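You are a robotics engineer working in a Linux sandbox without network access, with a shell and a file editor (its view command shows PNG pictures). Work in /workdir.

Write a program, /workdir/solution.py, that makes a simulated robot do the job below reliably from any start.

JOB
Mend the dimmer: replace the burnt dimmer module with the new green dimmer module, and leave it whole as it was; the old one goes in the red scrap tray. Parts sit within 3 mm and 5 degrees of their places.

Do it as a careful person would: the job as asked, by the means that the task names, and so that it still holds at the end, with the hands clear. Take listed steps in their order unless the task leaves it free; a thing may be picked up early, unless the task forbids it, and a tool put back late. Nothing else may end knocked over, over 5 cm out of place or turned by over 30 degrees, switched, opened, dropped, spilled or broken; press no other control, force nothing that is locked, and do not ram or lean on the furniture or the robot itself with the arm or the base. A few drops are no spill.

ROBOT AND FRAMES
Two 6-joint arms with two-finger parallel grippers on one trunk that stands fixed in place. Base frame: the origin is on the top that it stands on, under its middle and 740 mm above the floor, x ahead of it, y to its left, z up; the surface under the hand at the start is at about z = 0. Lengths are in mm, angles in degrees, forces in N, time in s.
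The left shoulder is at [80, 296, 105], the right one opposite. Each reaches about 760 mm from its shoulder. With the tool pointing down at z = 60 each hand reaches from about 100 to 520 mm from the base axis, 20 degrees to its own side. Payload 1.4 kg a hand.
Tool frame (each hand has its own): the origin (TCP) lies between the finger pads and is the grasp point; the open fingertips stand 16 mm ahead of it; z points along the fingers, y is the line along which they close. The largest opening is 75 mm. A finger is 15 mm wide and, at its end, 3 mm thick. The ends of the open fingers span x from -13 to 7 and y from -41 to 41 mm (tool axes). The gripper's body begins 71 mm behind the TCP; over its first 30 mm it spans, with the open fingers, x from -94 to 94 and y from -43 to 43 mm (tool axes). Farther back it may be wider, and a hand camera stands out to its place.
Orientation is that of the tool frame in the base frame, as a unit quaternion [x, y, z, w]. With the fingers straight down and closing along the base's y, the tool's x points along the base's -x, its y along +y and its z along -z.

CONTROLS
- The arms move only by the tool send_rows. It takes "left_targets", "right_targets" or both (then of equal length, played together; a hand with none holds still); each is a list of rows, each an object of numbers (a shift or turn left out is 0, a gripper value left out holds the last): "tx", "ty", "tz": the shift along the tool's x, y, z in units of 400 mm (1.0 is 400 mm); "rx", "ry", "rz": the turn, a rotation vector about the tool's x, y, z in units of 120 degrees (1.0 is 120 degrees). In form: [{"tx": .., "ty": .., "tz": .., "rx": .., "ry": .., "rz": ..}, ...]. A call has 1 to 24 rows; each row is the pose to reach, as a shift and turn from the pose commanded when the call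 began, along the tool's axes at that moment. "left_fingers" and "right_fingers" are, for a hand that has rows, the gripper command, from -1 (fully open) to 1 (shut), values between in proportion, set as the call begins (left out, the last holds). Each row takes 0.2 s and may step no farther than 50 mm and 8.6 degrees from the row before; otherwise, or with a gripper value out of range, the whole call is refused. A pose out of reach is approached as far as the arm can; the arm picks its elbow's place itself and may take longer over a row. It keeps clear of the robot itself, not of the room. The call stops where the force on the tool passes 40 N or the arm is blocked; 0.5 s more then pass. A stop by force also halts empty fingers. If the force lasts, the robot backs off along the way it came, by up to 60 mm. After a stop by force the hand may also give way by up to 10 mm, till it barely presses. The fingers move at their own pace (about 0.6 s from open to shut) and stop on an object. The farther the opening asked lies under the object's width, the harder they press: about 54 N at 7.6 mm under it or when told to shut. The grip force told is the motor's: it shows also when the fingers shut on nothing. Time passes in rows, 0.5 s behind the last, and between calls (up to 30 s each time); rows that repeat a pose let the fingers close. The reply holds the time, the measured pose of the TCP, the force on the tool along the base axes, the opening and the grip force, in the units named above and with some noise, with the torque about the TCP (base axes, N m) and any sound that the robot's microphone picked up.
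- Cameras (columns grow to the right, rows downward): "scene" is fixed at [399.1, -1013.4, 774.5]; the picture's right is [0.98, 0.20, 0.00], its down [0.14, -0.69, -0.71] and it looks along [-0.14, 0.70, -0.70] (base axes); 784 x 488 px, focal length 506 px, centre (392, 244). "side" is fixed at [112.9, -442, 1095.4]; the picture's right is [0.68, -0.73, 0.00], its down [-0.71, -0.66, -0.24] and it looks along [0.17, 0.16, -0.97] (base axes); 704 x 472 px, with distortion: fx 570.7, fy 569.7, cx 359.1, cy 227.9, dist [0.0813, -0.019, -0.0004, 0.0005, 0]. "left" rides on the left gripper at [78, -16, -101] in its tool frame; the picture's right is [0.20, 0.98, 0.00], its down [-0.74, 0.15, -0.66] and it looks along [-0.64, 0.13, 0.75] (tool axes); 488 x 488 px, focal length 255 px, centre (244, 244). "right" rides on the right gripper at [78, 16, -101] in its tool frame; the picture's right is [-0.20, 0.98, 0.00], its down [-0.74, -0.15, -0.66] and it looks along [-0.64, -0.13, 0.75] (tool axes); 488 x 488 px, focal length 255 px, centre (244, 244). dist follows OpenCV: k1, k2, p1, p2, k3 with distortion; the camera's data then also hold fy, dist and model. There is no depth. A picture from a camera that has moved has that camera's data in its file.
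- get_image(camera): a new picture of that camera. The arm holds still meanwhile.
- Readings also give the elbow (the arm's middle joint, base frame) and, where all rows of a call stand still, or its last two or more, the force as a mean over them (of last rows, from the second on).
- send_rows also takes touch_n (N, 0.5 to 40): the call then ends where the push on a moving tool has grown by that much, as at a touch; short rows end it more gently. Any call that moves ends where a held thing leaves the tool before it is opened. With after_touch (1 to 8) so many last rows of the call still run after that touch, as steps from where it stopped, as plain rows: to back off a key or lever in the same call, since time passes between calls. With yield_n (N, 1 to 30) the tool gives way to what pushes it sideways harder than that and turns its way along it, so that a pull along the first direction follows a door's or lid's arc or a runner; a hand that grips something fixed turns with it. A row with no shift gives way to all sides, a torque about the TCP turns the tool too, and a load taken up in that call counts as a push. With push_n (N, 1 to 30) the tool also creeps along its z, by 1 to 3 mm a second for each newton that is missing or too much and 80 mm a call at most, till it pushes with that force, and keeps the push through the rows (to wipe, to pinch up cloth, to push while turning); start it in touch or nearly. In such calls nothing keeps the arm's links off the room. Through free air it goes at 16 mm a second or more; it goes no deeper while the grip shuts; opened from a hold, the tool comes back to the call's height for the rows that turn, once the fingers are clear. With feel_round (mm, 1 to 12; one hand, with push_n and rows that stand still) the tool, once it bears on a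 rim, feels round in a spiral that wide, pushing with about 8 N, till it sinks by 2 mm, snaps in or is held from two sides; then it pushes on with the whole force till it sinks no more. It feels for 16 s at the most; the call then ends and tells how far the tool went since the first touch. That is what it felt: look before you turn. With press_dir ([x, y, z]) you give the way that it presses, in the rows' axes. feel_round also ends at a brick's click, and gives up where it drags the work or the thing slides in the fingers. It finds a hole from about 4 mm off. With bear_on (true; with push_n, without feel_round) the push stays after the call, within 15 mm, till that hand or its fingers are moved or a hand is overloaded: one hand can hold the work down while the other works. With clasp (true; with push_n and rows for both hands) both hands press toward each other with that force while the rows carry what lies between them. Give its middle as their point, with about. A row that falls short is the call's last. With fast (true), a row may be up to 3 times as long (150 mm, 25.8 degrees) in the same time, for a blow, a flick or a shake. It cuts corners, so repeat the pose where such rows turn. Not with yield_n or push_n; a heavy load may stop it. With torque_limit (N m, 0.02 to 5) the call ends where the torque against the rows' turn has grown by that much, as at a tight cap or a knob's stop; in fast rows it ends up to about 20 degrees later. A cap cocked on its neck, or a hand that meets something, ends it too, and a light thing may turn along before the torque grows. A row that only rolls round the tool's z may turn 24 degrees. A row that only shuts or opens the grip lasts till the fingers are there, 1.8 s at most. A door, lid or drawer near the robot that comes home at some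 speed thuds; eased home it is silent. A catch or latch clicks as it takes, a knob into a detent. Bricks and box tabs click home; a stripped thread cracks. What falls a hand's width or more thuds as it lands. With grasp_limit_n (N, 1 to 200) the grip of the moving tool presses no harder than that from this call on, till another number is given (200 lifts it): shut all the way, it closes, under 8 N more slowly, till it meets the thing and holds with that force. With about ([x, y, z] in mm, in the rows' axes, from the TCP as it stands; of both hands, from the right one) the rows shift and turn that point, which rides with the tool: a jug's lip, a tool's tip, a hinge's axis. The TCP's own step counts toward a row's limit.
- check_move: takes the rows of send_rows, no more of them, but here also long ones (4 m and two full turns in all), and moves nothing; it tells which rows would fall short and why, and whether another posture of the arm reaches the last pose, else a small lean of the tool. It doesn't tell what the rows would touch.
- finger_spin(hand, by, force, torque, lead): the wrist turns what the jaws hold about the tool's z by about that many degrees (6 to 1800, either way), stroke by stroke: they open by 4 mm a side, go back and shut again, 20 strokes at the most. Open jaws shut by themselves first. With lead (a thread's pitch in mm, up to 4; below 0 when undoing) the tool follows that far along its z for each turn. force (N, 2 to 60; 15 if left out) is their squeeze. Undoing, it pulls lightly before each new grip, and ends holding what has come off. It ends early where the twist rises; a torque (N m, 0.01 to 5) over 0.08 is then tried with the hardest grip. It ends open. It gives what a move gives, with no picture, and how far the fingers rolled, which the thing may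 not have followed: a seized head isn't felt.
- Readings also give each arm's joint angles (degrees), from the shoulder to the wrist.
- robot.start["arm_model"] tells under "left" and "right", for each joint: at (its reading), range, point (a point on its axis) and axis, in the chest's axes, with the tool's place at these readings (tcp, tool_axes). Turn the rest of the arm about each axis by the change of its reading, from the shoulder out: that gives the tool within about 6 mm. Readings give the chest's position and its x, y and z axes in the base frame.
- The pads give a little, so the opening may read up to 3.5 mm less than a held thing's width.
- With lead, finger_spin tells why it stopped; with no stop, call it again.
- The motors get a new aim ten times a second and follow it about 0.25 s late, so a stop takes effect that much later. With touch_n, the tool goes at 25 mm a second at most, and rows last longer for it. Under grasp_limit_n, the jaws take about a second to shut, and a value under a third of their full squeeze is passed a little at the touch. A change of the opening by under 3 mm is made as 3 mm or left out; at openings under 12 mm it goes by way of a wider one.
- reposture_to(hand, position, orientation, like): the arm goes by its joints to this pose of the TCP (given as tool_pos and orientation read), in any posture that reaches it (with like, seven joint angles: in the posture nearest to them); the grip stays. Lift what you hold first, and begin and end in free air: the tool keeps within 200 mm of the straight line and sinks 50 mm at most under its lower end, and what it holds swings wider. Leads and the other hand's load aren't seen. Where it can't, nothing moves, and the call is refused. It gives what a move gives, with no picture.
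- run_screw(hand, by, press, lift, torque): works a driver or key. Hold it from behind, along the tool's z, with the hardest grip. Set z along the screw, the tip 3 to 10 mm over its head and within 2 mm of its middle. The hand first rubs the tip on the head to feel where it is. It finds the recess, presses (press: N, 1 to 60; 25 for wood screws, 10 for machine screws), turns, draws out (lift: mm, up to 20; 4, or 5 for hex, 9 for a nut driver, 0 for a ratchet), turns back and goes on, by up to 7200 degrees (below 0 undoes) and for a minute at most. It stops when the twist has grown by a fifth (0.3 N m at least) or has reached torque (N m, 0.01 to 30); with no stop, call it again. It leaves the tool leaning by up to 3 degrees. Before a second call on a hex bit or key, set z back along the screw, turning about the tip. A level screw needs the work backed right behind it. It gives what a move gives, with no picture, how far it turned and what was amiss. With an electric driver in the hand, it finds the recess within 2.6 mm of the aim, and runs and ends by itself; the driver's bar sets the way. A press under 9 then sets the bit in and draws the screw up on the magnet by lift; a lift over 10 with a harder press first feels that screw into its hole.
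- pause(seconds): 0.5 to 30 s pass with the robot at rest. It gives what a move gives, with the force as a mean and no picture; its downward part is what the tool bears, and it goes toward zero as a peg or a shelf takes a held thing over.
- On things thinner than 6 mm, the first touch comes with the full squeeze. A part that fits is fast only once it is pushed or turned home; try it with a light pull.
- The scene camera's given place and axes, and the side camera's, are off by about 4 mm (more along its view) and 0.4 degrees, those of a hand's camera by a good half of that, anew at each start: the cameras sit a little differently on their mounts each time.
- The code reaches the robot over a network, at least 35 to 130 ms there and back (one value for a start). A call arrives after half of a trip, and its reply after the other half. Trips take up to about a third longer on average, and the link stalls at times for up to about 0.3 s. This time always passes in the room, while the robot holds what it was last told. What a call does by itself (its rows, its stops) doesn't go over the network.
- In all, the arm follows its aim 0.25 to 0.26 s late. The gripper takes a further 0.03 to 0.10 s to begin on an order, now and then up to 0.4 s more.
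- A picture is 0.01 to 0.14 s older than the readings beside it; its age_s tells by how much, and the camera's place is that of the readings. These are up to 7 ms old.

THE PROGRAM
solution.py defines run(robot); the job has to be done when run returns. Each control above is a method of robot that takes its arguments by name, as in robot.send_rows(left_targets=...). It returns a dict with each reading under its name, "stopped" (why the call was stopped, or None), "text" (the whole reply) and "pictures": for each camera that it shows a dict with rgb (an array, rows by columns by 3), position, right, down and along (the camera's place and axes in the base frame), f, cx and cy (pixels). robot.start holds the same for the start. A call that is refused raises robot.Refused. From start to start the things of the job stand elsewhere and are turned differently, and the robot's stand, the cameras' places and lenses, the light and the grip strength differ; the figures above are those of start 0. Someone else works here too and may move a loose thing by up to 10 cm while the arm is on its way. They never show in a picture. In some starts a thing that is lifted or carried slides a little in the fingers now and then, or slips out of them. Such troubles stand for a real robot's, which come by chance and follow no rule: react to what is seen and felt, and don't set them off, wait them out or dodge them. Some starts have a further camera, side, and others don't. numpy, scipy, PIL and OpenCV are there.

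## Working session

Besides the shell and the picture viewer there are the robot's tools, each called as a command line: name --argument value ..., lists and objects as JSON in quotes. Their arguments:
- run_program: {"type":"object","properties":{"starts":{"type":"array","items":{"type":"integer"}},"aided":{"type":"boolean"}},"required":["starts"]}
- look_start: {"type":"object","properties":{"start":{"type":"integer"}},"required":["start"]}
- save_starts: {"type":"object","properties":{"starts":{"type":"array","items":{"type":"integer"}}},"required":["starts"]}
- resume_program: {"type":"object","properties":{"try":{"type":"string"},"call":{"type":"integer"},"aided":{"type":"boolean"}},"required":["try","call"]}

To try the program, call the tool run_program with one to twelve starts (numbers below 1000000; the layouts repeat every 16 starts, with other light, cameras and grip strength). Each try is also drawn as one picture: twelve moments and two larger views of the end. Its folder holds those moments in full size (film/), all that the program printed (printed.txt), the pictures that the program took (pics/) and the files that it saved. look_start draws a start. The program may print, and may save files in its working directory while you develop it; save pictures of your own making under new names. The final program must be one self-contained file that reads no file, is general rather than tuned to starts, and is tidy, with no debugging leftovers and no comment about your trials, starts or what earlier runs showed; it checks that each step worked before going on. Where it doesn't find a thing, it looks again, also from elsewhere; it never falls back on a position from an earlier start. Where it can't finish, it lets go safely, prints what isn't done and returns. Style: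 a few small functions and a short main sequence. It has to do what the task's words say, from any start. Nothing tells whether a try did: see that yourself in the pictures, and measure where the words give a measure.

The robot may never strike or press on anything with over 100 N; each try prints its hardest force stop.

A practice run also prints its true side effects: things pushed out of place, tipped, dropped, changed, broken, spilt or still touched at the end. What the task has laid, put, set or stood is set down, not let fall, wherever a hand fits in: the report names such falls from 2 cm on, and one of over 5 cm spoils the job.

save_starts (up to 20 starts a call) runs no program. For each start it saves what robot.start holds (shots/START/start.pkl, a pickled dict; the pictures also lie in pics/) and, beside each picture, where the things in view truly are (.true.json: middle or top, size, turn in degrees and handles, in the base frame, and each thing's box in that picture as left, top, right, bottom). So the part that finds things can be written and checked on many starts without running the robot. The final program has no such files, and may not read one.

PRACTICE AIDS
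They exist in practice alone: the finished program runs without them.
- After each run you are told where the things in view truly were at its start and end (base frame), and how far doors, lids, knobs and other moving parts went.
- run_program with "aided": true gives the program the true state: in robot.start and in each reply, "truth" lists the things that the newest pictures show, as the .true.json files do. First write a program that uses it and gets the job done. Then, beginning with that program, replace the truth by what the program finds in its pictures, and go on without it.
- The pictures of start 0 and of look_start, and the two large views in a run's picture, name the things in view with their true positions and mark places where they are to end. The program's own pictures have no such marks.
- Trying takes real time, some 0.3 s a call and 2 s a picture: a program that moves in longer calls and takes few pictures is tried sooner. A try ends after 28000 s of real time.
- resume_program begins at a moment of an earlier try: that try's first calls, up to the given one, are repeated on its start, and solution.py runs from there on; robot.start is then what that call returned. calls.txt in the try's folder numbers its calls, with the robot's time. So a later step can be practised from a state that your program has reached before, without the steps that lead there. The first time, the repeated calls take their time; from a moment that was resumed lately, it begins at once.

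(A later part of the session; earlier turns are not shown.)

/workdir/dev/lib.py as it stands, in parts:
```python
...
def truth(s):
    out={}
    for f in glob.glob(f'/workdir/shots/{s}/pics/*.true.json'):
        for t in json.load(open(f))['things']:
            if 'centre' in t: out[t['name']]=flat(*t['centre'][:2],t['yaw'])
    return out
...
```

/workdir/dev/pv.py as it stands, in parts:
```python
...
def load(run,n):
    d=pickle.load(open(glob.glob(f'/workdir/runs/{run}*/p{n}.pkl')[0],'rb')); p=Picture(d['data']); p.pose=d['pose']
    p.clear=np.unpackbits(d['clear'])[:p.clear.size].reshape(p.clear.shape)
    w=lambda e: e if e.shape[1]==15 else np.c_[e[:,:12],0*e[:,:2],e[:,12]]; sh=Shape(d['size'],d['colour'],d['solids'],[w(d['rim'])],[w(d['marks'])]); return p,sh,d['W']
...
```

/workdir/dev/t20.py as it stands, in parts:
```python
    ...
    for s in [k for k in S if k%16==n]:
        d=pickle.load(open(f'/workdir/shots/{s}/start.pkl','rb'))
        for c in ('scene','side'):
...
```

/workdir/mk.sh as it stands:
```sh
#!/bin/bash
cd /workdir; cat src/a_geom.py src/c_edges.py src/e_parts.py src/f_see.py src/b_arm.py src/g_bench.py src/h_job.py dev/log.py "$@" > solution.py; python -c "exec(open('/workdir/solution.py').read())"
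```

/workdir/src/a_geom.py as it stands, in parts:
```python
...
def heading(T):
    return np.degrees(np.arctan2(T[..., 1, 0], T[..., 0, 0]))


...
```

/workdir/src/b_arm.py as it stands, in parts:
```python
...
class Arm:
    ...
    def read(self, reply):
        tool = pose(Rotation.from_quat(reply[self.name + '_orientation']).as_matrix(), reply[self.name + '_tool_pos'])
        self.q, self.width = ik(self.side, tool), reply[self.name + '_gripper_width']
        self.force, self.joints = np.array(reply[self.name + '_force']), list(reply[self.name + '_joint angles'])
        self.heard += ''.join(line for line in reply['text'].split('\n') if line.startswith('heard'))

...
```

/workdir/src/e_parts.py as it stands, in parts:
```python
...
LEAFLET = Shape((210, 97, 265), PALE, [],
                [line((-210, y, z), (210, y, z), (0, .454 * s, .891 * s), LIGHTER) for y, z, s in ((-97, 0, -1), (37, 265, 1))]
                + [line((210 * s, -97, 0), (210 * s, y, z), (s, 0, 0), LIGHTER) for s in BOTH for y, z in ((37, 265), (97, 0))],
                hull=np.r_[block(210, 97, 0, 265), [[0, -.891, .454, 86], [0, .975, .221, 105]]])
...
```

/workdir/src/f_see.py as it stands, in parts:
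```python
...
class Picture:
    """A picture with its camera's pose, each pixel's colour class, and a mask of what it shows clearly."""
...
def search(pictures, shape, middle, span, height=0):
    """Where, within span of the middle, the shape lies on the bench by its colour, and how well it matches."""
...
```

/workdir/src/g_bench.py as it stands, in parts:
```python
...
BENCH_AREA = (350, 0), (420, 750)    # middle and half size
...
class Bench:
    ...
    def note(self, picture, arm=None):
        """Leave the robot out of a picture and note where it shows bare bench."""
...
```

View /workdir/v/m.png

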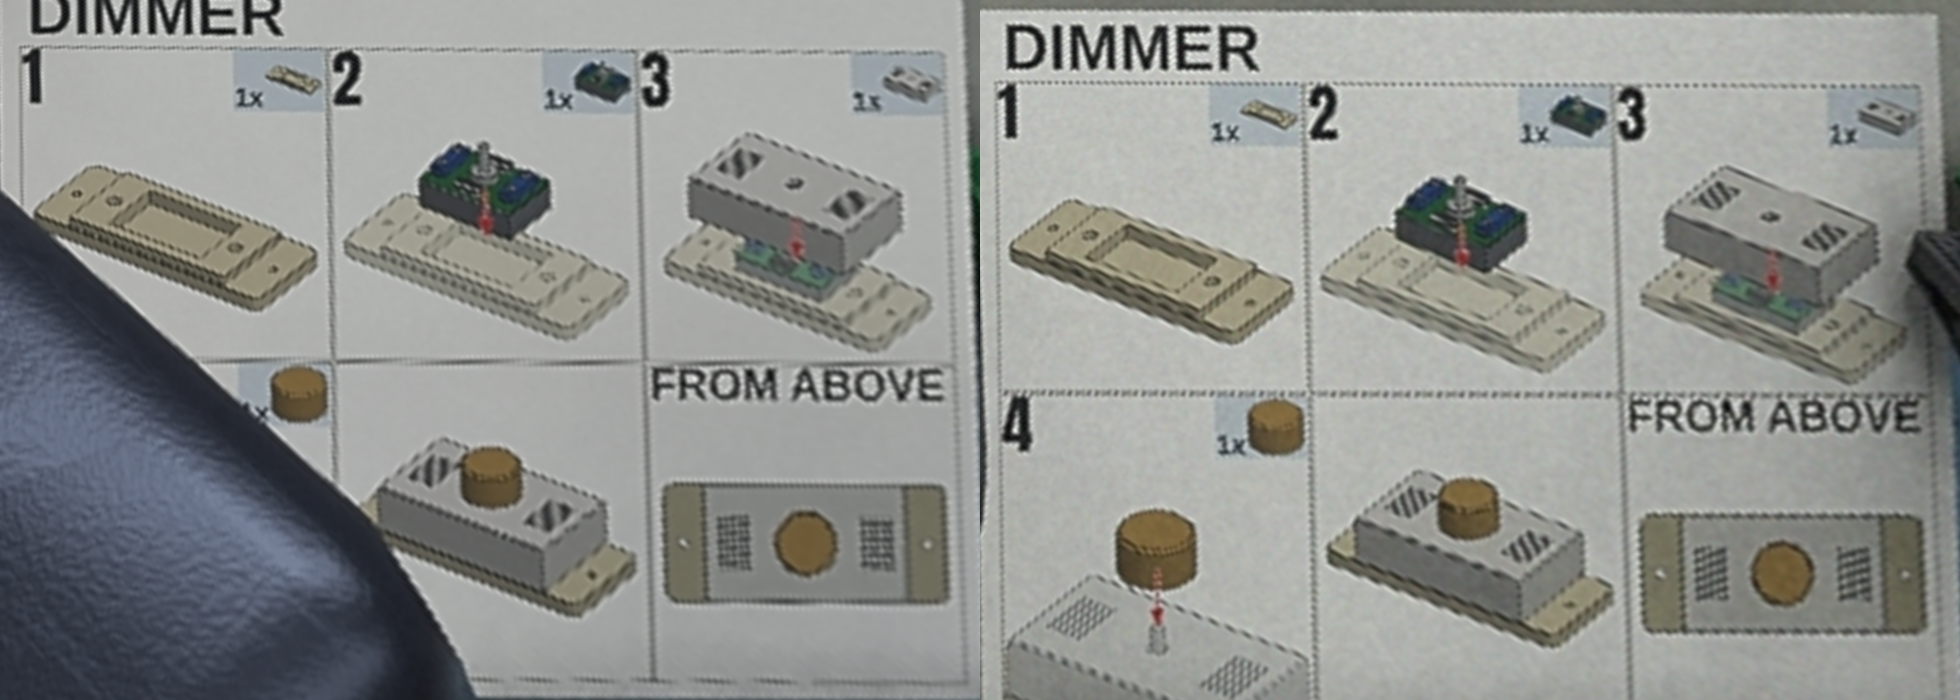

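```bash
cd /workdir; cat /tmp/noside.py; ./mk.sh /tmp/noside.py
```

```text
MAX_TROUBLES = 8
_main = main
def main(robot):
    robot.start = dict(robot.start, pictures={k: v for k, v in robot.start['pictures'].items() if k != 'side'})
    _main(robot)
```

run_program --starts '[512,513,514,515,516,517,519,521,523,525,526,527]'

```text
start 512: the program ran to its end; ended at 344 s after 168 calls; force stops 6, the hardest at 62 N; side effects: none; picture: runs/078_start512/film.png
truly, at the start (base frame, mm): dimmer base middle [454.0, -552.0, 6.0], turned -72.0 degrees; green dimmer module middle [275.0, -348.0, 20.0], turned -43.0 degrees; dimmer cover middle [454.0, -552.0, 21.0], turned -72.0 degrees; dimmer knob middle [454.0, -552.0, 43.0], turned -72.0 degrees; red scrap tray top [175.0, -8.0, 4.0], turned -15.0 degrees; masking tape middle [359.0, 274.0, 13.0], turned 39.0 degrees; bench bin middle [246.0, 416.0, 30.0], turned -47.0 degrees; scrap tray middle [175.0, -8.0, 15.0], turned -15.0 degrees; leaflet middle [530.0, -25.0, 133.0], turned -60.0 degrees
truly, at the end (base frame, mm): dimmer base middle [355.0, -111.0, 6.0], turned 61.0 degrees; green dimmer module middle [275.0, -348.0, 20.0], turned -43.0 degrees; dimmer cover middle [355.0, -111.0, 21.0], turned 61.0 degrees; dimmer knob middle [355.0, -111.0, 43.0], turned 61.0 degrees; red scrap tray top [175.0, -8.0, 4.0], turned -15.0 degrees; bench bin middle [246.0, 416.0, 30.0], turned -47.0 degrees; bench bin middle [69.0, 593.0, 30.0], turned -43.0 degrees; masking tape middle [359.0, 274.0, 13.0], turned 39.0 degrees
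stopped early
L48 take the knob off | trouble: the left arm was stopped: stopped in row 7 (left hand): the force on the tool passed its limit at 60 N (the readings are 
L55 take the knob off | trouble: the left arm was stopped: stopped in row 4 (left hand): the force on the tool passed its limit at 57 N (the readings are 
L62 take the knob off | trouble: the left arm was stopped: stopped in row 5 (left hand): the force on the tool passed its limit at 62 N (the readings are 
L69 take the knob off | trouble: the left arm was stopped: stopped in row 4 (left hand): the force on the tool passed its limit at 52 N (the readings are 
L76 take the knob off | trouble: the left arm was stopped: stopped in row 4 (left hand): the force on the tool passed its limit at 58 N (the readings are 
L116 take the knob off | trouble: the left arm was stopped: stopped in row 7 (left hand): the arm was blocked (forearm on something outside); the commanded
L138 take the knob off | trouble: the left arm was stopped: stopped in row 11 (left hand): the arm was blocked (forearm on something outside); the commande
L158 take the knob off | trouble: the left arm was stopped: stopped in row 5 (left hand): the force on the tool passed its limit at 49 N (the readings are 
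calls 168 clock 344.3

start 513: the program ran to its end; ended at 514 s after 259 calls; force stops 1, the hardest at 40 N; side effects: none; picture: runs/078_start513/film.png
truly, at the start (base frame, mm): dimmer base middle [224.0, 183.0, 6.0], turned -127.0 degrees; green dimmer module middle [222.0, -40.0, 20.0], turned -120.0 degrees; dimmer cover middle [224.0, 183.0, 21.0], turned -127.0 degrees; dimmer knob middle [224.0, 183.0, 43.0], turned -127.0 degrees; red scrap tray top [123.0, 561.0, 4.0], turned -80.0 degrees; leaflet middle [496.0, 109.0, 133.0], turned -98.0 degrees; bench bin middle [668.0, -280.0, 30.0], turned -88.0 degrees; masking tape middle [648.0, 540.0, 13.0], turned -6.0 degrees; scrap tray middle [123.0, 561.0, 15.0], turned -80.0 degrees
truly, at the end (base frame, mm): dimmer base middle [225.0, 181.0, 6.0], turned -126.0 degrees; green dimmer module middle [225.0, 182.0, 24.0], turned 54.0 degrees; dimmer cover middle [225.0, 181.0, 21.0], turned -126.0 degrees; dimmer knob middle [225.0, 181.0, 43.0], turned -126.0 degrees; burnt dimmer module middle [120.0, 558.0, 24.0], turned 160.0 degrees; red scrap tray top [123.0, 561.0, 4.0], turned -80.0 degrees; scrap tray middle [123.0, 561.0, 15.0], turned -80.0 degrees
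calls 259 clock 514.0

start 514: the program ran to its end; ended at 517 s after 264 calls; force stops 0; side effects: none; picture: runs/078_start514/film.png
truly, at the start (base frame, mm): dimmer base middle [284.0, 252.0, 6.0], turned -55.0 degrees; green dimmer module middle [100.0, 54.0, 20.0], turned 103.0 degrees; dimmer cover middle [284.0, 252.0, 21.0], turned -55.0 degrees; dimmer knob middle [284.0, 252.0, 43.0], turned -55.0 degrees; red scrap tray top [503.0, 394.0, 4.0], turned -135.0 degrees; scrap tray middle [503.0, 394.0, 15.0], turned -135.0 degrees; leaflet middle [551.0, -29.0, 133.0], turned -150.0 degrees; bench bin middle [274.0, -458.0, 30.0], turned -133.0 degrees
truly, at the end (base frame, mm): dimmer base middle [282.0, 250.0, 6.0], turned -55.0 degrees; green dimmer module middle [282.0, 250.0, 24.0], turned 125.0 degrees; dimmer cover middle [282.0, 250.0, 21.0], turned -55.0 degrees; dimmer knob middle [282.0, 250.0, 43.0], turned -55.0 degrees; burnt dimmer module middle [494.0, 386.0, 24.0], turned -105.0 degrees; red scrap tray top [503.0, 394.0, 4.0], turned -135.0 degrees; bench bin middle [274.0, -458.0, 30.0], turned -133.0 degrees; leaflet middle [551.0, -29.0, 133.0], turned -150.0 degrees; scrap tray middle [503.0, 394.0, 15.0], turned -135.0 degrees
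calls 264 clock 517.3

start 515: the program ran to its end; ended at 409 s after 222 calls; force stops 0; side effects: none; picture: runs/078_start515/film.png
truly, at the start (base frame, mm): dimmer base middle [238.0, -284.0, 6.0], turned -100.0 degrees; green dimmer module middle [374.0, -162.0, 20.0], turned -115.0 degrees; dimmer cover middle [238.0, -284.0, 21.0], turned -100.0 degrees; dimmer knob middle [238.0, -284.0, 43.0], turned -100.0 degrees; red scrap tray top [153.0, 42.0, 4.0], turned -13.0 degrees; masking tape middle [359.0, 345.0, 13.0], turned 39.0 degrees; leaflet middle [570.0, -40.0, 133.0], turned -41.0 degrees; bench bin middle [246.0, 486.0, 30.0], turned -47.0 degrees; scrap tray middle [153.0, 42.0, 15.0], turned -13.0 degrees
truly, at the end (base frame, mm): dimmer base middle [237.0, -278.0, 6.0], turned -103.0 degrees; green dimmer module middle [237.0, -278.0, 24.0], turned -103.0 degrees; dimmer cover middle [237.0, -278.0, 21.0], turned -102.0 degrees; dimmer knob middle [237.0, -278.0, 43.0], turned -101.0 degrees; burnt dimmer module middle [154.0, 43.0, 24.0], turned 167.0 degrees; red scrap tray top [153.0, 42.0, 4.0], turned -13.0 degrees; masking tape middle [359.0, 345.0, 13.0], turned 39.0 degrees; bench bin middle [246.0, 486.0, 30.0], turned -47.0 degrees; scrap tray middle [153.0, 42.0, 15.0], turned -13.0 degrees
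calls 222 clock 409.0

start 516: the program ran to its end; ended at 490 s after 249 calls; force stops 1, the hardest at 40 N; side effects: none; picture: runs/078_start516/film.png
truly, at the start (base frame, mm): dimmer base middle [275.0, 187.0, 6.0], turned -143.0 degrees; green dimmer module middle [247.0, 48.0, 20.0], turned -112.0 degrees; dimmer cover middle [275.0, 187.0, 21.0], turned -143.0 degrees; dimmer knob middle [275.0, 187.0, 43.0], turned -143.0 degrees; red scrap tray top [697.0, 162.0, 4.0], turned -178.0 degrees; leaflet middle [539.0, -136.0, 133.0], turned -173.0 degrees; scrap tray middle [697.0, 162.0, 15.0], turned -178.0 degrees; masking tape middle [740.0, -348.0, 13.0], turned -96.0 degrees
truly, at the end (base frame, mm): dimmer base middle [275.0, 191.0, 6.0], turned -141.0 degrees; green dimmer module middle [275.0, 191.0, 24.0], turned -142.0 degrees; dimmer cover middle [275.0, 191.0, 21.0], turned -141.0 degrees; dimmer knob middle [275.0, 191.0, 43.0], turned -143.0 degrees; burnt dimmer module middle [693.0, 159.0, 24.0], turned 3.0 degrees; red scrap tray top [697.0, 162.0, 4.0], turned -178.0 degrees; leaflet middle [539.0, -136.0, 133.0], turned -173.0 degrees
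calls 249 clock 490.2

start 517: the program ran to its end; ended at 547 s after 283 calls; force stops 0; side effects: none; picture: runs/078_start517/film.png
truly, at the start (base frame, mm): dimmer base middle [264.0, -342.0, 6.0], turned -26.0 degrees; green dimmer module middle [351.0, -526.0, 20.0], turned -93.0 degrees; dimmer cover middle [264.0, -342.0, 21.0], turned -26.0 degrees; dimmer knob middle [264.0, -342.0, 43.0], turned -26.0 degrees; red scrap tray top [182.0, -141.0, 4.0], turned -46.0 degrees; leaflet middle [578.0, -161.0, 133.0], turned -82.0 degrees; scrap tray middle [182.0, -141.0, 15.0], turned -46.0 degrees; masking tape middle [698.0, 190.0, 13.0], turned -6.0 degrees; bench bin middle [718.0, 370.0, 30.0], turned -92.0 degrees
truly, at the end (base frame, mm): dimmer base middle [263.0, -342.0, 6.0], turned -27.0 degrees; green dimmer module middle [263.0, -342.0, 24.0], turned 153.0 degrees; dimmer cover middle [263.0, -342.0, 21.0], turned -27.0 degrees; dimmer knob middle [263.0, -342.0, 43.0], turned -28.0 degrees; burnt dimmer module middle [183.0, -140.0, 24.0], turned -46.0 degrees; red scrap tray top [182.0, -141.0, 4.0], turned -46.0 degrees
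L118 fit the new module | trouble: the new module has moved
calls 283 clock 547.1

start 519: the program ran to its end; ended at 410 s after 203 calls; force stops 0; side effects: none; picture: runs/078_start519/film.png
truly, at the start (base frame, mm): dimmer base middle [248.0, -112.0, 6.0], turned -104.0 degrees; green dimmer module middle [326.0, -431.0, 20.0], turned -6.0 degrees; dimmer cover middle [248.0, -112.0, 21.0], turned -104.0 degrees; dimmer knob middle [248.0, -112.0, 43.0], turned -104.0 degrees; scrap tray middle [267.0, 354.0, 15.0], turned -58.0 degrees; leaflet middle [551.0, -57.0, 133.0], turned -108.0 degrees; masking tape middle [648.0, 340.0, 13.0], turned -6.0 degrees; bench bin middle [668.0, 520.0, 30.0], turned -92.0 degrees; bench bin middle [668.0, -480.0, 30.0], turned -88.0 degrees
truly, at the end (base frame, mm): dimmer base middle [248.0, -105.0, 6.0], turned -104.0 degrees; green dimmer module middle [248.0, -105.0, 24.0], turned 76.0 degrees; dimmer cover middle [248.0, -105.0, 21.0], turned -104.0 degrees; dimmer knob middle [248.0, -105.0, 43.0], turned -104.0 degrees; burnt dimmer module middle [266.0, 352.0, 24.0], turned -90.0 degrees; red scrap tray top [267.0, 354.0, 4.0], turned -58.0 degrees; scrap tray middle [267.0, 354.0, 15.0], turned -58.0 degrees
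calls 203 clock 410.4

start 521: the program ran to its end; ended at 462 s after 229 calls; force stops 1, the hardest at 40 N; side effects: none; picture: runs/078_start521/film.png
truly, at the start (base frame, mm): dimmer base middle [207.0, -42.0, 6.0], turned -50.0 degrees; green dimmer module middle [289.0, -404.0, 20.0], turned -138.0 degrees; dimmer cover middle [207.0, -42.0, 21.0], turned -50.0 degrees; dimmer knob middle [207.0, -42.0, 43.0], turned -50.0 degrees; red scrap tray top [211.0, 200.0, 4.0], turned -125.0 degrees; scrap tray middle [211.0, 200.0, 15.0], turned -125.0 degrees; leaflet middle [495.0, -50.0, 133.0], turned -90.0 degrees; masking tape middle [648.0, 290.0, 13.0], turned -6.0 degrees; bench bin middle [668.0, 470.0, 30.0], turned -92.0 degrees; bench bin middle [668.0, -530.0, 30.0], turned -88.0 degrees
truly, at the end (base frame, mm): dimmer base middle [210.0, -37.0, 6.0], turned -51.0 degrees; green dimmer module middle [210.0, -37.0, 24.0], turned 129.0 degrees; dimmer cover middle [210.0, -37.0, 21.0], turned -51.0 degrees; dimmer knob middle [210.0, -37.0, 43.0], turned -50.0 degrees; burnt dimmer module middle [213.0, 200.0, 24.0], turned -126.0 degrees; red scrap tray top [211.0, 200.0, 4.0], turned -125.0 degrees; scrap tray middle [211.0, 200.0, 15.0], turned -125.0 degrees
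L16 take the knob off | trouble: the dimmer has moved
calls 229 clock 461.8

start 523: the program ran to its end; ended at 584 s after 284 calls; force stops 0; side effects: none; picture: runs/078_start523/film.png
truly, at the start (base frame, mm): dimmer base middle [372.0, -249.0, 6.0], turned -109.0 degrees; green dimmer module middle [484.0, -344.0, 20.0], turned 158.0 degrees; dimmer cover middle [372.0, -249.0, 21.0], turned -109.0 degrees; dimmer knob middle [372.0, -249.0, 43.0], turned -109.0 degrees; red scrap tray top [278.0, -85.0, 4.0], turned 33.0 degrees; masking tape middle [288.0, 416.0, 13.0], turned 39.0 degrees; scrap tray middle [278.0, -85.0, 15.0], turned 33.0 degrees; leaflet middle [506.0, 69.0, 133.0], turned -43.0 degrees
truly, at the end (base frame, mm): dimmer base middle [385.0, -240.0, 6.0], turned -109.0 degrees; green dimmer module middle [385.0, -240.0, 24.0], turned 71.0 degrees; dimmer cover middle [385.0, -240.0, 21.0], turned -109.0 degrees; dimmer knob middle [385.0, -240.0, 43.0], turned -89.0 degrees; burnt dimmer module middle [279.0, -81.0, 24.0], turned 3.0 degrees; red scrap tray top [278.0, -85.0, 4.0], turned 33.0 degrees; masking tape middle [288.0, 416.0, 13.0], turned 39.0 degrees; leaflet middle [506.0, 69.0, 133.0], turned -43.0 degrees
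L59 take the knob off | trouble: the left arm was stopped: stopped in row 8 (left hand): the held thing left the tool; the commanded pose is now the measu
calls 284 clock 584.1

start 525: the program ran to its end; ended at 460 s after 244 calls; force stops 0; side effects: none; picture: runs/078_start525/film.png
truly, at the start (base frame, mm): dimmer base middle [365.0, 284.0, 6.0], turned 24.0 degrees; green dimmer module middle [435.0, 413.0, 20.0], turned -78.0 degrees; dimmer cover middle [365.0, 284.0, 21.0], turned 24.0 degrees; dimmer knob middle [365.0, 284.0, 43.0], turned 24.0 degrees; red scrap tray top [134.0, 113.0, 4.0], turned 71.0 degrees; scrap tray middle [134.0, 113.0, 15.0], turned 71.0 degrees; leaflet middle [66.0, 574.0, 133.0], turned 42.0 degrees
truly, at the end (base frame, mm): dimmer base middle [361.0, 281.0, 6.0], turned 23.0 degrees; green dimmer module middle [361.0, 281.0, 24.0], turned 23.0 degrees; dimmer cover middle [361.0, 281.0, 21.0], turned 23.0 degrees; dimmer knob middle [361.0, 281.0, 43.0], turned 22.0 degrees; burnt dimmer module middle [134.0, 114.0, 24.0], turned -49.0 degrees; red scrap tray top [134.0, 113.0, 4.0], turned 71.0 degrees; leaflet middle [66.0, 574.0, 133.0], turned 42.0 degrees
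L113 fit the new module | trouble: the left arm was stopped: stopped in row 5 (left hand): the held thing left the tool; the commanded pose is now the measu
calls 244 clock 460.2

start 526: the program ran to its end; ended at 456 s after 233 calls; force stops 0; side effects: none; picture: runs/078_start526/film.png
truly, at the start (base frame, mm): dimmer base middle [220.0, 228.0, 6.0], turned -112.0 degrees; green dimmer module middle [408.0, 60.0, 20.0], turned 39.0 degrees; dimmer cover middle [220.0, 228.0, 21.0], turned -112.0 degrees; dimmer knob middle [220.0, 228.0, 43.0], turned -112.0 degrees; red scrap tray top [258.0, 492.0, 4.0], turned -80.0 degrees; leaflet middle [629.0, 170.0, 133.0], turned -78.0 degrees; scrap tray middle [258.0, 492.0, 15.0], turned -80.0 degrees; bench bin middle [718.0, -330.0, 30.0], turned -88.0 degrees; masking tape middle [698.0, 490.0, 13.0], turned -6.0 degrees
truly, at the end (base frame, mm): dimmer base middle [222.0, 226.0, 6.0], turned -113.0 degrees; green dimmer module middle [222.0, 226.0, 24.0], turned -113.0 degrees; dimmer cover middle [222.0, 226.0, 21.0], turned -114.0 degrees; dimmer knob middle [222.0, 226.0, 43.0], turned -112.0 degrees; burnt dimmer module middle [256.0, 491.0, 24.0], turned -49.0 degrees; red scrap tray top [258.0, 492.0, 4.0], turned -80.0 degrees; scrap tray middle [258.0, 492.0, 15.0], turned -80.0 degrees
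calls 233 clock 456.2

start 527: the program ran to its end; ended at 471 s after 248 calls; force stops 0; side effects: none; picture: runs/078_start527/film.png
truly, at the start (base frame, mm): dimmer base middle [396.0, -173.0, 6.0], turned 14.0 degrees; green dimmer module middle [292.0, -252.0, 20.0], turned 173.0 degrees; dimmer cover middle [396.0, -173.0, 21.0], turned 14.0 degrees; dimmer knob middle [396.0, -173.0, 43.0], turned 14.0 degrees; red scrap tray top [200.0, 18.0, 4.0], turned -83.0 degrees; masking tape middle [359.0, 345.0, 13.0], turned 39.0 degrees; bench bin middle [246.0, 486.0, 30.0], turned -47.0 degrees; scrap tray middle [200.0, 18.0, 15.0], turned -83.0 degrees; leaflet middle [576.0, 16.0, 133.0], turned -57.0 degrees; bench bin middle [69.0, 663.0, 30.0], turned -43.0 degrees
truly, at the end (base frame, mm): dimmer base middle [395.0, -175.0, 6.0], turned 14.0 degrees; green dimmer module middle [395.0, -175.0, 24.0], turned -166.0 degrees; dimmer cover middle [395.0, -175.0, 21.0], turned 14.0 degrees; dimmer knob middle [395.0, -175.0, 43.0], turned 15.0 degrees; burnt dimmer module middle [203.0, 18.0, 24.0], turned 97.0 degrees; red scrap tray top [200.0, 18.0, 4.0], turned -83.0 degrees; masking tape middle [359.0, 345.0, 13.0], turned 39.0 degrees; bench bin middle [246.0, 486.0, 30.0], turned -47.0 degrees; scrap tray middle [200.0, 18.0, 15.0], turned -83.0 degrees
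L87 put the burnt module in the tray | trouble: the scrap tray has moved
calls 248 clock 470.9
```

```bash
cd /workdir; sed -n 1,80p runs/078_start512/log.txt | cut -c1-230
```

```text
STEP find the things  call 2 t 1.6
  travel left spread 20 least -10.73 ends -10.73 high 0.0 
  travel right spread 20 least 29.63 ends 29.63 high 0.0 
survey leaflet 0.29 [ 657.32  -22.58    0.     -0.     -0.   -104.29] 
survey scrap tray 0.68 [172.24 -14.18   0.     0.     0.   -15.56] 
survey dimmer 0.63 [ 447.01 -557.32    0.      0.      0.    108.14] 
survey new module 0.79 [ 270.5  -354.82    0.      0.      0.    136.39] 
STEP take the knob off  call 7 t 12.8
choose dimmer [(-163, 'right'), (53, 'right'), (48, 'right'), (35, 'right')] 
  travel left spread 20 least 29.59 ends 29.59 high 0.0 
  travel right spread 20 least 21.69 ends 21.69 high 0.0 
  spot dimmer 0.99 [ 459.76 -552.85    1.71   -1.38   -2.26  105.68] [p0]
  learn right 1.13 [  0.28 -13.51   1.71  -2.28  -0.18  -2.44] [-0.23  0.11  0.    0.94 -1.22 -1.29] 
station right 3000 22.0 15.37 [300.  90. 120.] False [ 0.64 -0.   -0.77] 
station left 3000 22.0 17.95 [ 300. -180.   60.] False [-0.64 -0.   -0.77] 
choose dimmer [(-154, 'right'), (13, 'right'), (8, 'right'), (-5, 'right')] 
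  travel left spread 20 least 29.36 ends 29.36 high 0.0 
  travel right spread 20 least 20.57 ends 20.57 high 0.0 
  spot dimmer 0.99 [ 449.37 -555.31    0.02    0.1    -0.59  106.34] [p1]
  learn right 0.11 [ 0.91 -0.31  0.02 -0.36 -0.37  0.  ] [-0.18  0.11  0.    0.9  -1.44 -1.35] 
  offset 0.95 [   2.57    0.2    49.85 -177.19    0.38   30.73] [0.1 0.4 1.2] [p2]
    miss [-3.48  0.2  -2.1  -0.2  -0.32 -0.21] 
  offset 0.97 [  0.33   0.63  54.72 176.9    0.03 -31.39] [0.6 0.5 0.4] [p3]
    miss [ 0.28  0.62  1.73  0.33  0.13 -0.04] 
take dimmer right 58.2 [ 0.29  1.6  -0.4  -0.42  0.05  0.21] 
  held dimmer 0.93 [ 8.95 -0.41 26.43] [-0.19  0.42  1.36 -0.31  0.06 -0.01] 
park dimmer 65.66 34.3 [ 390. -540.    0.    0.    0.   60.] 
  travel right spread 20 least 27.35 ends 27.36 high 0.0 
  lower [-0.23  1.53  4.65] [ 0.6 -0.5 -1.5] 
  lower [-0.24  1.24  1.24] [ 0.9 -0.6  1.7] 
  lower [-0.24  1.23  0.76] [1.5 0.1 5.6] 
choose dimmer [(63, 'right'), (-45, 'right'), (56, 'right'), (-79, 'right'), (5, 'right'), (-105, 'right'), (-127, 'right')] 
  travel right spread 20 least 18.47 ends 18.47 high 0.0 
  spot dimmer 1.0 [ 386.93 -538.34   -0.08    0.94    0.58   59.31] [p4]
  learn right 0.45 [-1.19  2.16 -0.08  1.05  0.03 -0.37] [-0.16  0.06  0.    0.51 -1.38 -1.62] 
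  offset 0.97 [ -0.94   2.07  51.55   0.36 179.82   0.17] [0.3 0.3 0.8] [p5]
    miss [-0.95 -2.06 -1.45  0.11  0.18 -0.23] 
take dimmer right 58.0 [-2.2   1.19  3.25 -0.1  -0.53 -0.03] 
  held dimmer 0.95 [ 3.47 -0.23 25.24] [-1.04 -0.23  0.47  0.15 -0.34  0.16] 
  travel right spread 12 least 30.75 ends 31.75 high 0.0 
  lower [0.46 0.75 5.88] [ 0.2  0.  -1.1] 
  lower [0.15 0.64 1.68] [ 0.1 -1.3  2.5] 
  lower [0.26 0.74 1.28] [ 0.9 -0.9  5.7] 
  travel right spread 20 least 16.03 ends 16.03 high 0.0 
  travel left spread 20 least 4.25 ends 4.25 high 0.0 
      !! 51 send_rows [] stopped in row 7 (left hand): the force on the tool passed its limit at 60 N (the readings are from after the stop); the commanded pose is now the measured one
  stop [ 0.   0.2 -0.1] [ 0.11  0.37 -0.    0.13  0.94 -0.16] 
trouble: the left arm was stopped: stopped in row 7 (left hand): the force on the tool passed its limit at 60 N (the readings are from after the stop); the commanded pose is now the measured one
    at call 51
station right 3000 22.0 19.31 [300.  90. 120.] False [ 0.64 -0.   -0.77] 
station left 3000 22.0 28.0 [ 299.82 -179.43   59.9 ] True [-0.64 -0.   -0.77] 
  travel left spread 20 least 4.31 ends 4.31 high 0.0 
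      !! 54 send_rows [] stopped in row 4 (left hand): the force on the tool passed its limit at 57 N (the readings are from after the stop); the commanded pose is now the measured one
  stop [ 0.7  0.7 -0.3] [-0.09 -0.01  0.01  0.    0.05 -0.08] 
trouble: the left arm was stopped: stopped in row 4 (left hand): the force on the tool passed its limit at 57 N (the readings are from after the stop); the commanded pose is now the measured one
    at call 54
station right 3000 20.02 22.34 [300. 120.  90.] False [ 0.64 -0.   -0.77] 
station left 3000 22.0 33.98 [ 299.82 -179.43   59.9 ] True [-0.64 -0.   -0.77] 
  travel left spread 20 least 4.31 ends 4.31 high 0.0 
      !! 56 send_rows [] stopped in row 5 (left hand): the force on the tool passed its limit at 62 N (the readings are from after the stop); the commanded pose is now the measured one
  stop [-0.2  0.8  0.2] [ 0.05  0.02 -0.01 -0.01 -0.03  0.04] 
trouble: the left arm was stopped: stopped in row 5 (left hand): the force on the tool passed its limit at 62 N (the readings are from after the stop); the commanded pose is now the measured one
    at call 56
station right 3000 22.0 25.1 [270. 120. 120.] False [ 0.64 -0.   -0.77] 
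station left 3000 22.0 28.38 [ 299.82 -179.43   59.9 ] True [-0.64 -0.   -0.77] 
  travel left spread 20 least 4.41 ends 4.41 high 0.0 
      !! 58 send_rows [] stopped in row 4 (left hand): the force on the tool passed its limit at 52 N (the readings are from after the stop); the commanded pose is now the measured one
  stop [-0.1  0.   0.1] [0. 0. 0. 0. 0. 0.] 
trouble: the left arm was stopped: stopped in row 4 (left hand): the force on the tool passed its limit at 52 N (the readings are from after the stop); the commanded pose is now the measured one
    at call 58
station right 3000 21.64 14.27 [270. 120. 120.] False [ 0.6  -0.22 -0.77] 
station left 3000 22.0 28.77 [ 299.82 -179.43   59.9 ] True [-0.64 -0.   -0.77] 
  travel left spread 20 least 4.41 ends 4.41 high 0.0 
      !! 60 send_rows [] stopped in row 4 (left hand): the force on the tool passed its limit at 58 N (the readings are from after the stop); the commanded pose is now the measured one
  stop [ 0.3 -0.5 -0.1] [ 0.04 -0.02  0.04 -0.02 -0.02  0.03] 
trouble: the left arm was stopped: stopped in row 4 (left hand): the force on the tool passed its limit at 58 N (the readings are from after the stop); the commanded pose is now the measured one
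    at call 60
station right 3000 21.64 29.83 [300.  90. -60.] False [-0.6   0.22 -0.77] 
station left 3000 22.0 22.24 [ 299.82 -179.43   59.9 ] True [-0.64 -0.   -0.77] 
choose dimmer [(49, 'left'), (42, 'left'), (60, 'right'), (62, 'right'), (38, 'right'), (36, 'right')] 
```

View /workdir/runs/078_start512/film.png

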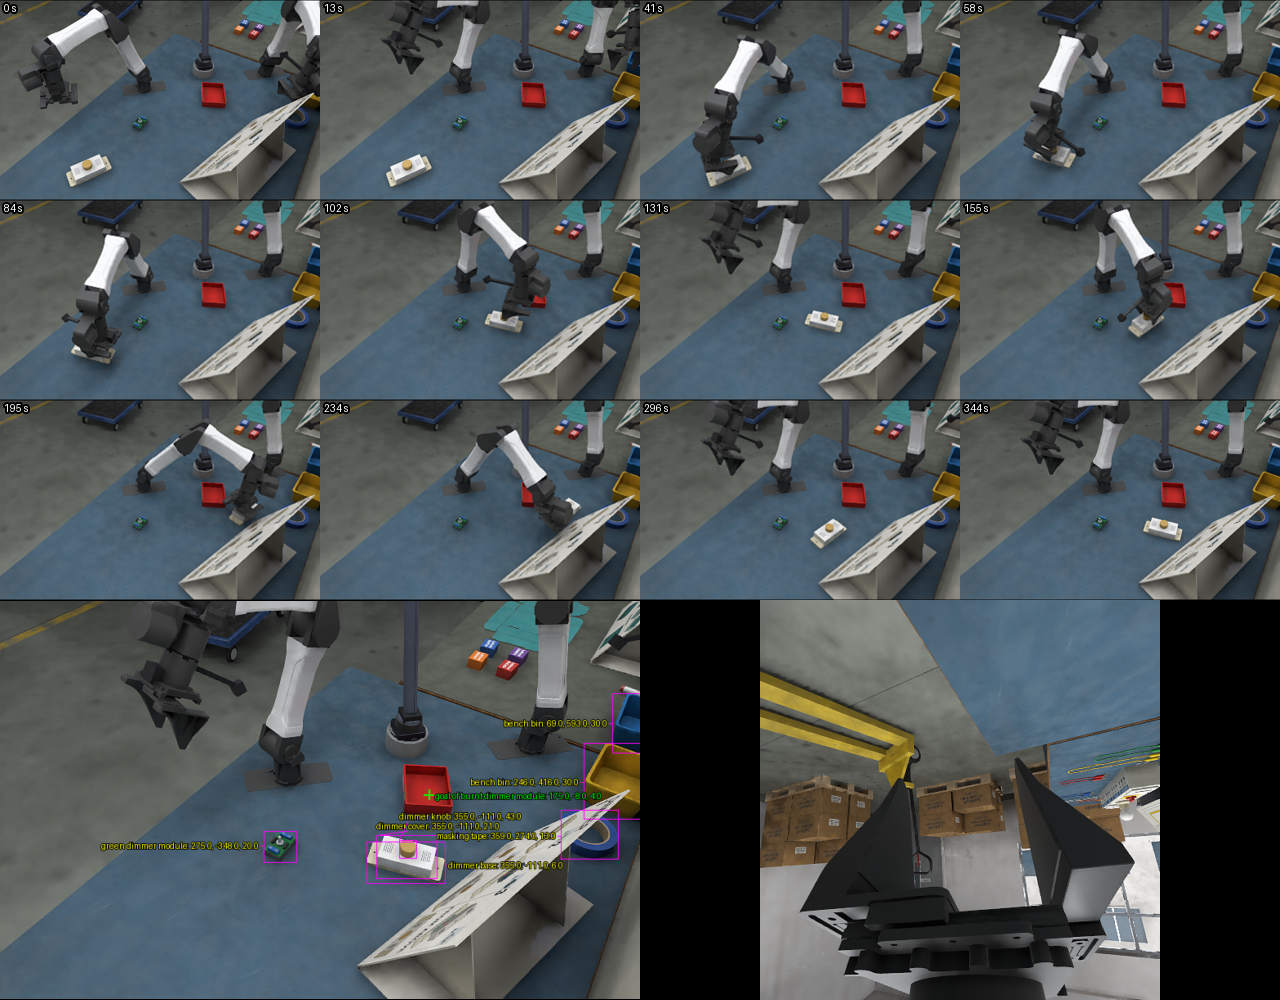

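```bash
cd /workdir; grep -h 'survey leaflet' runs/078*/log.txt; echo; grep -h 'survey leaflet' runs/077*/log.txt; cat dev/dry.py | head -80; ls runs/078_start512/pics | head
```

```text
survey leaflet 0.29 [ 657.32  -22.58    0.     -0.     -0.   -104.29] 
survey leaflet 0.62 [496.36  96.78   0.    -0.    -0.   -97.76] 
survey leaflet 0.54 [ 546.6   -32.38    0.     -0.     -0.   -149.23] 
survey leaflet 0.69 [572.45 -38.97   0.     0.     0.   -40.76] 
survey leaflet 0.47 [ 539.5  -139.84    0.     -0.     -0.   -172.46] 
survey leaflet 0.36 [ 579.87 -165.17    0.      0.      0.    -83.89] 
survey leaflet 0.49 [ 552.09  -55.53    0.     -0.     -0.   -107.19] 
survey leaflet 0.46 [504.72 -50.77   0.     0.     0.   -89.87] 
survey leaflet 0.41 [505.73  61.72   0.     0.     0.   -42.76] 
survey leaflet 0.37 [ 60.88 568.16   0.     0.     0.    41.68] 
survey leaflet 0.4 [636.   174.99   0.     0.     0.   -77.86] 
survey leaflet 0.46 [571.72  14.92   0.     0.     0.   -57.54] 

survey leaflet 0.72 [ 542.62 -142.48    0.     -0.     -0.   -172.59] 
survey leaflet 0.78 [ 580.6  -158.83    0.      0.      0.    -81.61] 
survey leaflet 0.93 [ 603.02  -17.3     0.     -0.     -0.   -101.49] 
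survey leaflet 0.76 [ 569.23  -63.81    0.     -0.     -0.   -107.91] 
survey leaflet 0.83 [569.06 -49.59   0.     0.     0.   -47.71] 
survey leaflet 0.73 [503.01 -53.29   0.     0.     0.   -89.83] 
survey leaflet 0.64 [580.68 -82.49   0.    -0.    -0.   -90.57] 
survey leaflet 0.74 [510.29  77.19   0.     0.     0.   -42.7 ] 
survey leaflet 0.69 [ 587.36  -34.9     0.     -0.     -0.   -103.65] 
survey leaflet 0.62 [ 70.66 575.13   0.     0.     0.    41.66] 
survey leaflet 0.93 [627.18 173.15   0.     0.     0.   -77.81] 
survey leaflet 0.75 [570.56  20.95   0.     0.     0.   -57.67] 
"""Kinematic dry run of the planning, with true places."""
exec(open('/workdir/dev/lib.py').read())
import sys
V='-v' in sys.argv
def log(*a,picture=None):
    if a[0]=='  travel': J.high=max(getattr(J,'high',0),a[-1])
    if a[0]=='TROUBLE' and not isinstance(a[1],Trouble): import traceback; traceback.print_exc()
    if V or a[0] in ('station','park') and '-q' not in sys.argv: print('   ',*[round(x,2) if isinstance(x,float) else x for x in a])
class Fake:
    class Refused(Exception): pass
    def __init__(s,n):
        s.start=pickle.load(open(f'/workdir/shots/{n}/start.pkl','rb')); s.rows=0
    def reposture_to(s,**k): return s.start
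def send(self,rows,**o):
    self.robot.rows+=len(rows)+3
    T=fk(self.side,self.goal)
    if self.load and (T@self.held)[2,3]<0: T=shift(z=-(T@self.held)[2,3])@T
    self.aim=T; self.q=ik(self.side,T); self.force=np.array([0,0,20. if J.holder is self or abs(T-fk(self.side,self.goal)).max()>1 else 0])
    if not o:
        q=np.array(rows); g=gap(self.balls(q,self.width),self.other.balls(self.other.q,self.other.width)).min()
        h=gap(self.balls(q,self.width),(POSTS[:,:3],POSTS[:,3])).min()
        l=(outside(J.things[0],self.balls(q,self.width)[0])-self.balls(q,self.width)[1]).min()
        J.least=np.minimum(J.least,[g,h,l])
        if min(g,h,l)<0:
            import traceback; print('   HIT',self.name,np.round([g,h,l]),[f.name for f in traceback.extract_stack()][3:-1],T[:3,3])
Arm.send=send
def grip(self,opening):
    self.width=opening
    if opening==0 and J.want is not None: self.width=2*J.want.shape.size[1]-1
Arm.grip=grip
Arm.press=lambda self,f:setattr(self,'force',np.array([0,0,f*1.]))
Arm.learn=lambda self,seen,known:seen
class Pic:
    def classes(s,T,p): return np.full(len(p),DARK)
class Dry(Job):
    want=None; least=np.full(3,999.)
    def survey(self,wanted):
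        t=truth(self.n)
        for c in ('scene','side')[:1 if '-noside' in sys.argv else 2]: self.note(Picture(self.robot.start['pictures'][c]))
        for a in self.arms: self.note(a.picture,a)
        leaf=self.leaflet; leaf.pose=t['leaflet']; self.things=[leaf]; self.chart()
        for a in self.arms: g0=self.clearance(a,a.q); self.rest(a)
        self.tray.pose,self.dimmer.pose,self.new.pose=t['scrap tray'],t['dimmer base'],t['green dimmer module']
        self.things+=wanted
        for k in S:
            if k%16==self.n%16 and k!=self.n and '-noside' not in sys.argv:
                q=[a.q for a in self.arms]; d=pickle.load(open(f'/workdir/shots/{k}/start.pkl','rb'))
                for a in self.arms: a.read(d)
                self.note(Picture(d['pictures']['scene']))
                for a,qq in zip(self.arms,q): a.q=qq
                break
        self.chart()
        if SEED is not None:
            rng=np.random.default_rng(SEED)
            for w in wanted: self.bare=self.without(w)
            self.things=[leaf]; space=cv2.distanceTransform(np.uint8(self.bare),cv2.DIST_L2,3)*CELL
            for w,far in zip(wanted,(600,480,480)):
                for _ in range(100000):
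                    w.pose=flat(rng.uniform(100,700),rng.uniform(-600,600),rng.uniform(-180,180)); pts=apply(w.pose,np.r_[w.shape.corners,w.shape.rim[::5,:3]])
                    d=np.hypot(w.pose[0,3]-80,abs(w.pose[1,3])-296)
                    if 170<d<far and np.hypot(*w.pose[:2,3])>110 and cell(space,pts).min()>10 and min(outside(o,pts).min()-(60 if o is leaf else 0) for o in self.things)>45 and gap((pts[None],np.zeros(len(pts))),(POSTS[:,:3],POSTS[:,3]))[0]>30: break
                self.things.append(w); self.bare&=outside(w,CELLS)>15
            print('   place',[(w.name,untwist(w.pose)[[0,1,5]].round().tolist()) for w in wanted]); self.chart()
    def look(self,arm):
        arm.picture=Pic(); return Pic()
    def spot(self,p,t,span=0): return True
    def take(self,thing,*a):
        self.want=thing; r=super().take(thing,*a); self.want=None; return r
    def pull(self,arm,thing): arm.glide(shift(z=10)@arm.pose)
    def offset(self,arm,t): return inv(t.pose)@arm.pose@arm.held
    def find(self,thing,far): pass
    def snap(self,arm): pass
    def check(self,part): pass
    def insert(self,arm,way,*a):
        arm.settle(self.dimmer.pose@way[0]@inv(arm.held)); arm.glide(*(self.dimmer.pose@T@inv(arm.held) for T in way[1:]),pace=3)
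def mk(robot):
    global J
    J=Dry(robot); J.n=n; return J
Job0=Job
for n in [int(a) for a in sys.argv[1:] if a.isdigit()] or range(16):
000_left.json
000_left.png
000_right.json
000_right.png
000_scene.json
000_scene.png
000_side.json
000_side.png
009_scene.json
009_scene.png
```

```bash
cd /workdir; cat > /tmp/t2.py <<'E'
exec(open('/workdir/dev/lib.py').read())
from multiprocessing import Pool
class R:
    class Refused(Exception): pass
    def __init__(s,d): s.start=d
    def reposture_to(s,**k): raise s.Refused
def log(*a,**k): pass
def one(s):
    d=pickle.load(open(f'/workdir/shots/{s}/start.pkl','rb')); t=truth(s); out=f'{s%16:2d} {s:7d} '
    for cams in (('scene','side'),('scene',)):
        b=Bench(R(d)); ps=[b.note(Picture(d['pictures'][n])) for n in cams]+[b.note(a.picture,a) for a in b.arms]
        T,sc=search(ps,LEAFLET,*BENCH_AREA)
        if 'leaflet' in t: out+=f'| {sc:.2f} {norm((T-t["leaflet"])[:2,3]):4.0f} {(heading(inv(t["leaflet"])@T)+90)%180-90:4.0f} '
    return out
with Pool(4) as p: print('\n'.join(sorted(p.map(one,S))))
E
nproc; timeout 550 python /tmp/t2.py
```

```text
2
 0       0 | 0.56    5   -0 | 0.45   13    0 
 0      16 | 0.74    7   -0 | 0.37    7    0 
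 0     336 | 0.66    7    1 | 0.15   14    0 
 0     352 | 0.57    3   -0 | 0.37   11    0 
 0     368 | 0.64    4   -0 | 0.47    3    1 
 0     384 | 0.59    1    1 | 0.46    9    1 
 0  500000 | 0.59   17    0 | 0.50   18    0 
 1       1 | 0.49    5    1 | 0.27    4    1 
 1      17 | 0.52    4    1 | 0.27    7    0 
 1    2001 | 0.52    7    1 | 0.27    5    1 
 1  123457 | 0.62    7    1 | 0.49   10    1 
 1  864209 | 0.50    5    0 | 0.44    8    1 
 2       2 | 0.61    7    1 | 0.29   12    1 
 2      18 | 0.66    4    1 | 0.39    2    1 
 2  654322 | 0.46    2    0 | 0.29   17   -0 
 3       3 | 0.47    1   -0 | 0.41    2   -1 
 3      19 | 0.64    7   -1 | 0.32    3   -3 
 3    4003 | 0.58    4   -1 | 0.44    7    0 
 3  250003 | 0.55    3   -1 | 0.46    1   -0 
 4       4 | 0.55    9    1 | 0.53    9    1 
 4      20 | 0.48    3    1 | 0.24  544   83 
 4   99812 | 0.37   23   -0 | 0.23   18    1 
 4  900004 | 0.62    6    0 | 0.46   11   -0 
 5       5 | 0.58    7    0 | 0.43    7    0 
 5      21 | 0.60    7    0 | 0.37   11    0 
 5   17461 | 0.47   23   -0 | 0.40   11   -0 
 6       6 | 0.47    6    1 | 0.35   16    0 
 6      22 | 0.50    4   -0 | 0.22    4   -3 
 6  333334 | 0.57    4    0 | 0.31    9   -0 
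 6  987654 | 0.53    7    1 | 0.38    9    1 
 7       7 | 0.45    2    0 | 0.36    5    1 
 7      23 | 0.46    4    0 | 0.33    6    1 
 7  700007 | 0.56    2    0 | 0.45    3    1 
 7  931415 | 0.46    3    0 | 0.37    4    1 
 8       8 | 0.61   16    1 | 0.43   15    0 
 8      24 | 0.48    6    0 | 0.19    3    4 
 8    1000 | 0.64    3    0 | 0.37    1   -1 
 8  808088 | 0.55    5    1 | 0.43   15    1 
 9       9 | 0.45    2    0 | 0.41   14    0 
 9      25 | 0.46    9    1 | 0.46    9    1 
 9     137 | 0.49   11   -0 | 0.43   14   -1 
 9  404041 | 0.39    2    0 | 0.34   17    1 
10      10 | 0.50    2   -0 | 0.38    3   -1 
10      26 | 0.44    8    0 | 0.30   14   -0 
10    3002 | 0.53    7    0 | 0.33   17   -1 
11      11 | 0.60    8    0 | 0.41    6   -0 
11      27 | 0.63    7    0 | 0.38   13    0 
11  512347 | 0.59    5   -0 | 0.26   20    1 
11  777771 | 0.63    2    0 | 0.45    2   -1 
12      12 | 0.73    4    1 | 0.27    8    1 
12      28 | 0.50    4    0 | 0.41   19    1 
13      13 | 0.46    6    1 | 0.25   24   -1 
13      29 | 0.43    3    1 | 0.40   30    1 
13  600013 | 0.51    7    0 | 0.30   13   -1 
14      14 | 0.39    4   -2 | 0.29   13    1 
14      30 | 0.46   12   -0 | 0.45   12    0 
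14    5230 | 0.44   10    0 | 0.24    7    1 
15      15 | 0.61    4   -0 | 0.38    5   -0 
15      31 | 0.56    1   -1 | 0.32   12   -1 
15  999999 | 0.60    5   -1 | 0.43    8   -0 
```

save_starts --starts '[512,528,544,560,576,592,608,624,532,548,564,580]'

```text
shots/512: start.pkl, pics/000_scene.true.json, pics/000_right.true.json, pics/000_left.true.json, pics/000_side.true.json
shots/528: start.pkl, pics/000_scene.true.json, pics/000_right.true.json, pics/000_left.true.json, pics/000_side.true.json
shots/544: start.pkl, pics/000_scene.true.json, pics/000_right.true.json, pics/000_left.true.json, pics/000_side.true.json
shots/560: start.pkl, pics/000_scene.true.json, pics/000_right.true.json, pics/000_left.true.json, pics/000_side.true.json
shots/576: start.pkl, pics/000_scene.true.json, pics/000_right.true.json, pics/000_left.true.json, pics/000_side.true.json
shots/592: start.pkl, pics/000_scene.true.json, pics/000_right.true.json, pics/000_left.true.json, pics/000_side.true.json
shots/608: start.pkl, pics/000_scene.true.json, pics/000_right.true.json, pics/000_left.true.json, pics/000_side.true.json
shots/624: start.pkl, pics/000_scene.true.json, pics/000_right.true.json, pics/000_left.true.json, pics/000_side.true.json
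shots/532: start.pkl, pics/000_scene.true.json, pics/000_right.true.json, pics/000_left.true.json, pics/000_side.true.json
shots/548: start.pkl, pics/000_scene.true.json, pics/000_right.true.json, pics/000_left.true.json, pics/000_side.true.json
shots/564: start.pkl, pics/000_scene.true.json, pics/000_right.true.json, pics/000_left.true.json, pics/000_side.true.json
shots/580: start.pkl, pics/000_scene.true.json, pics/000_right.true.json, pics/000_left.true.json, pics/000_side.true.json
```

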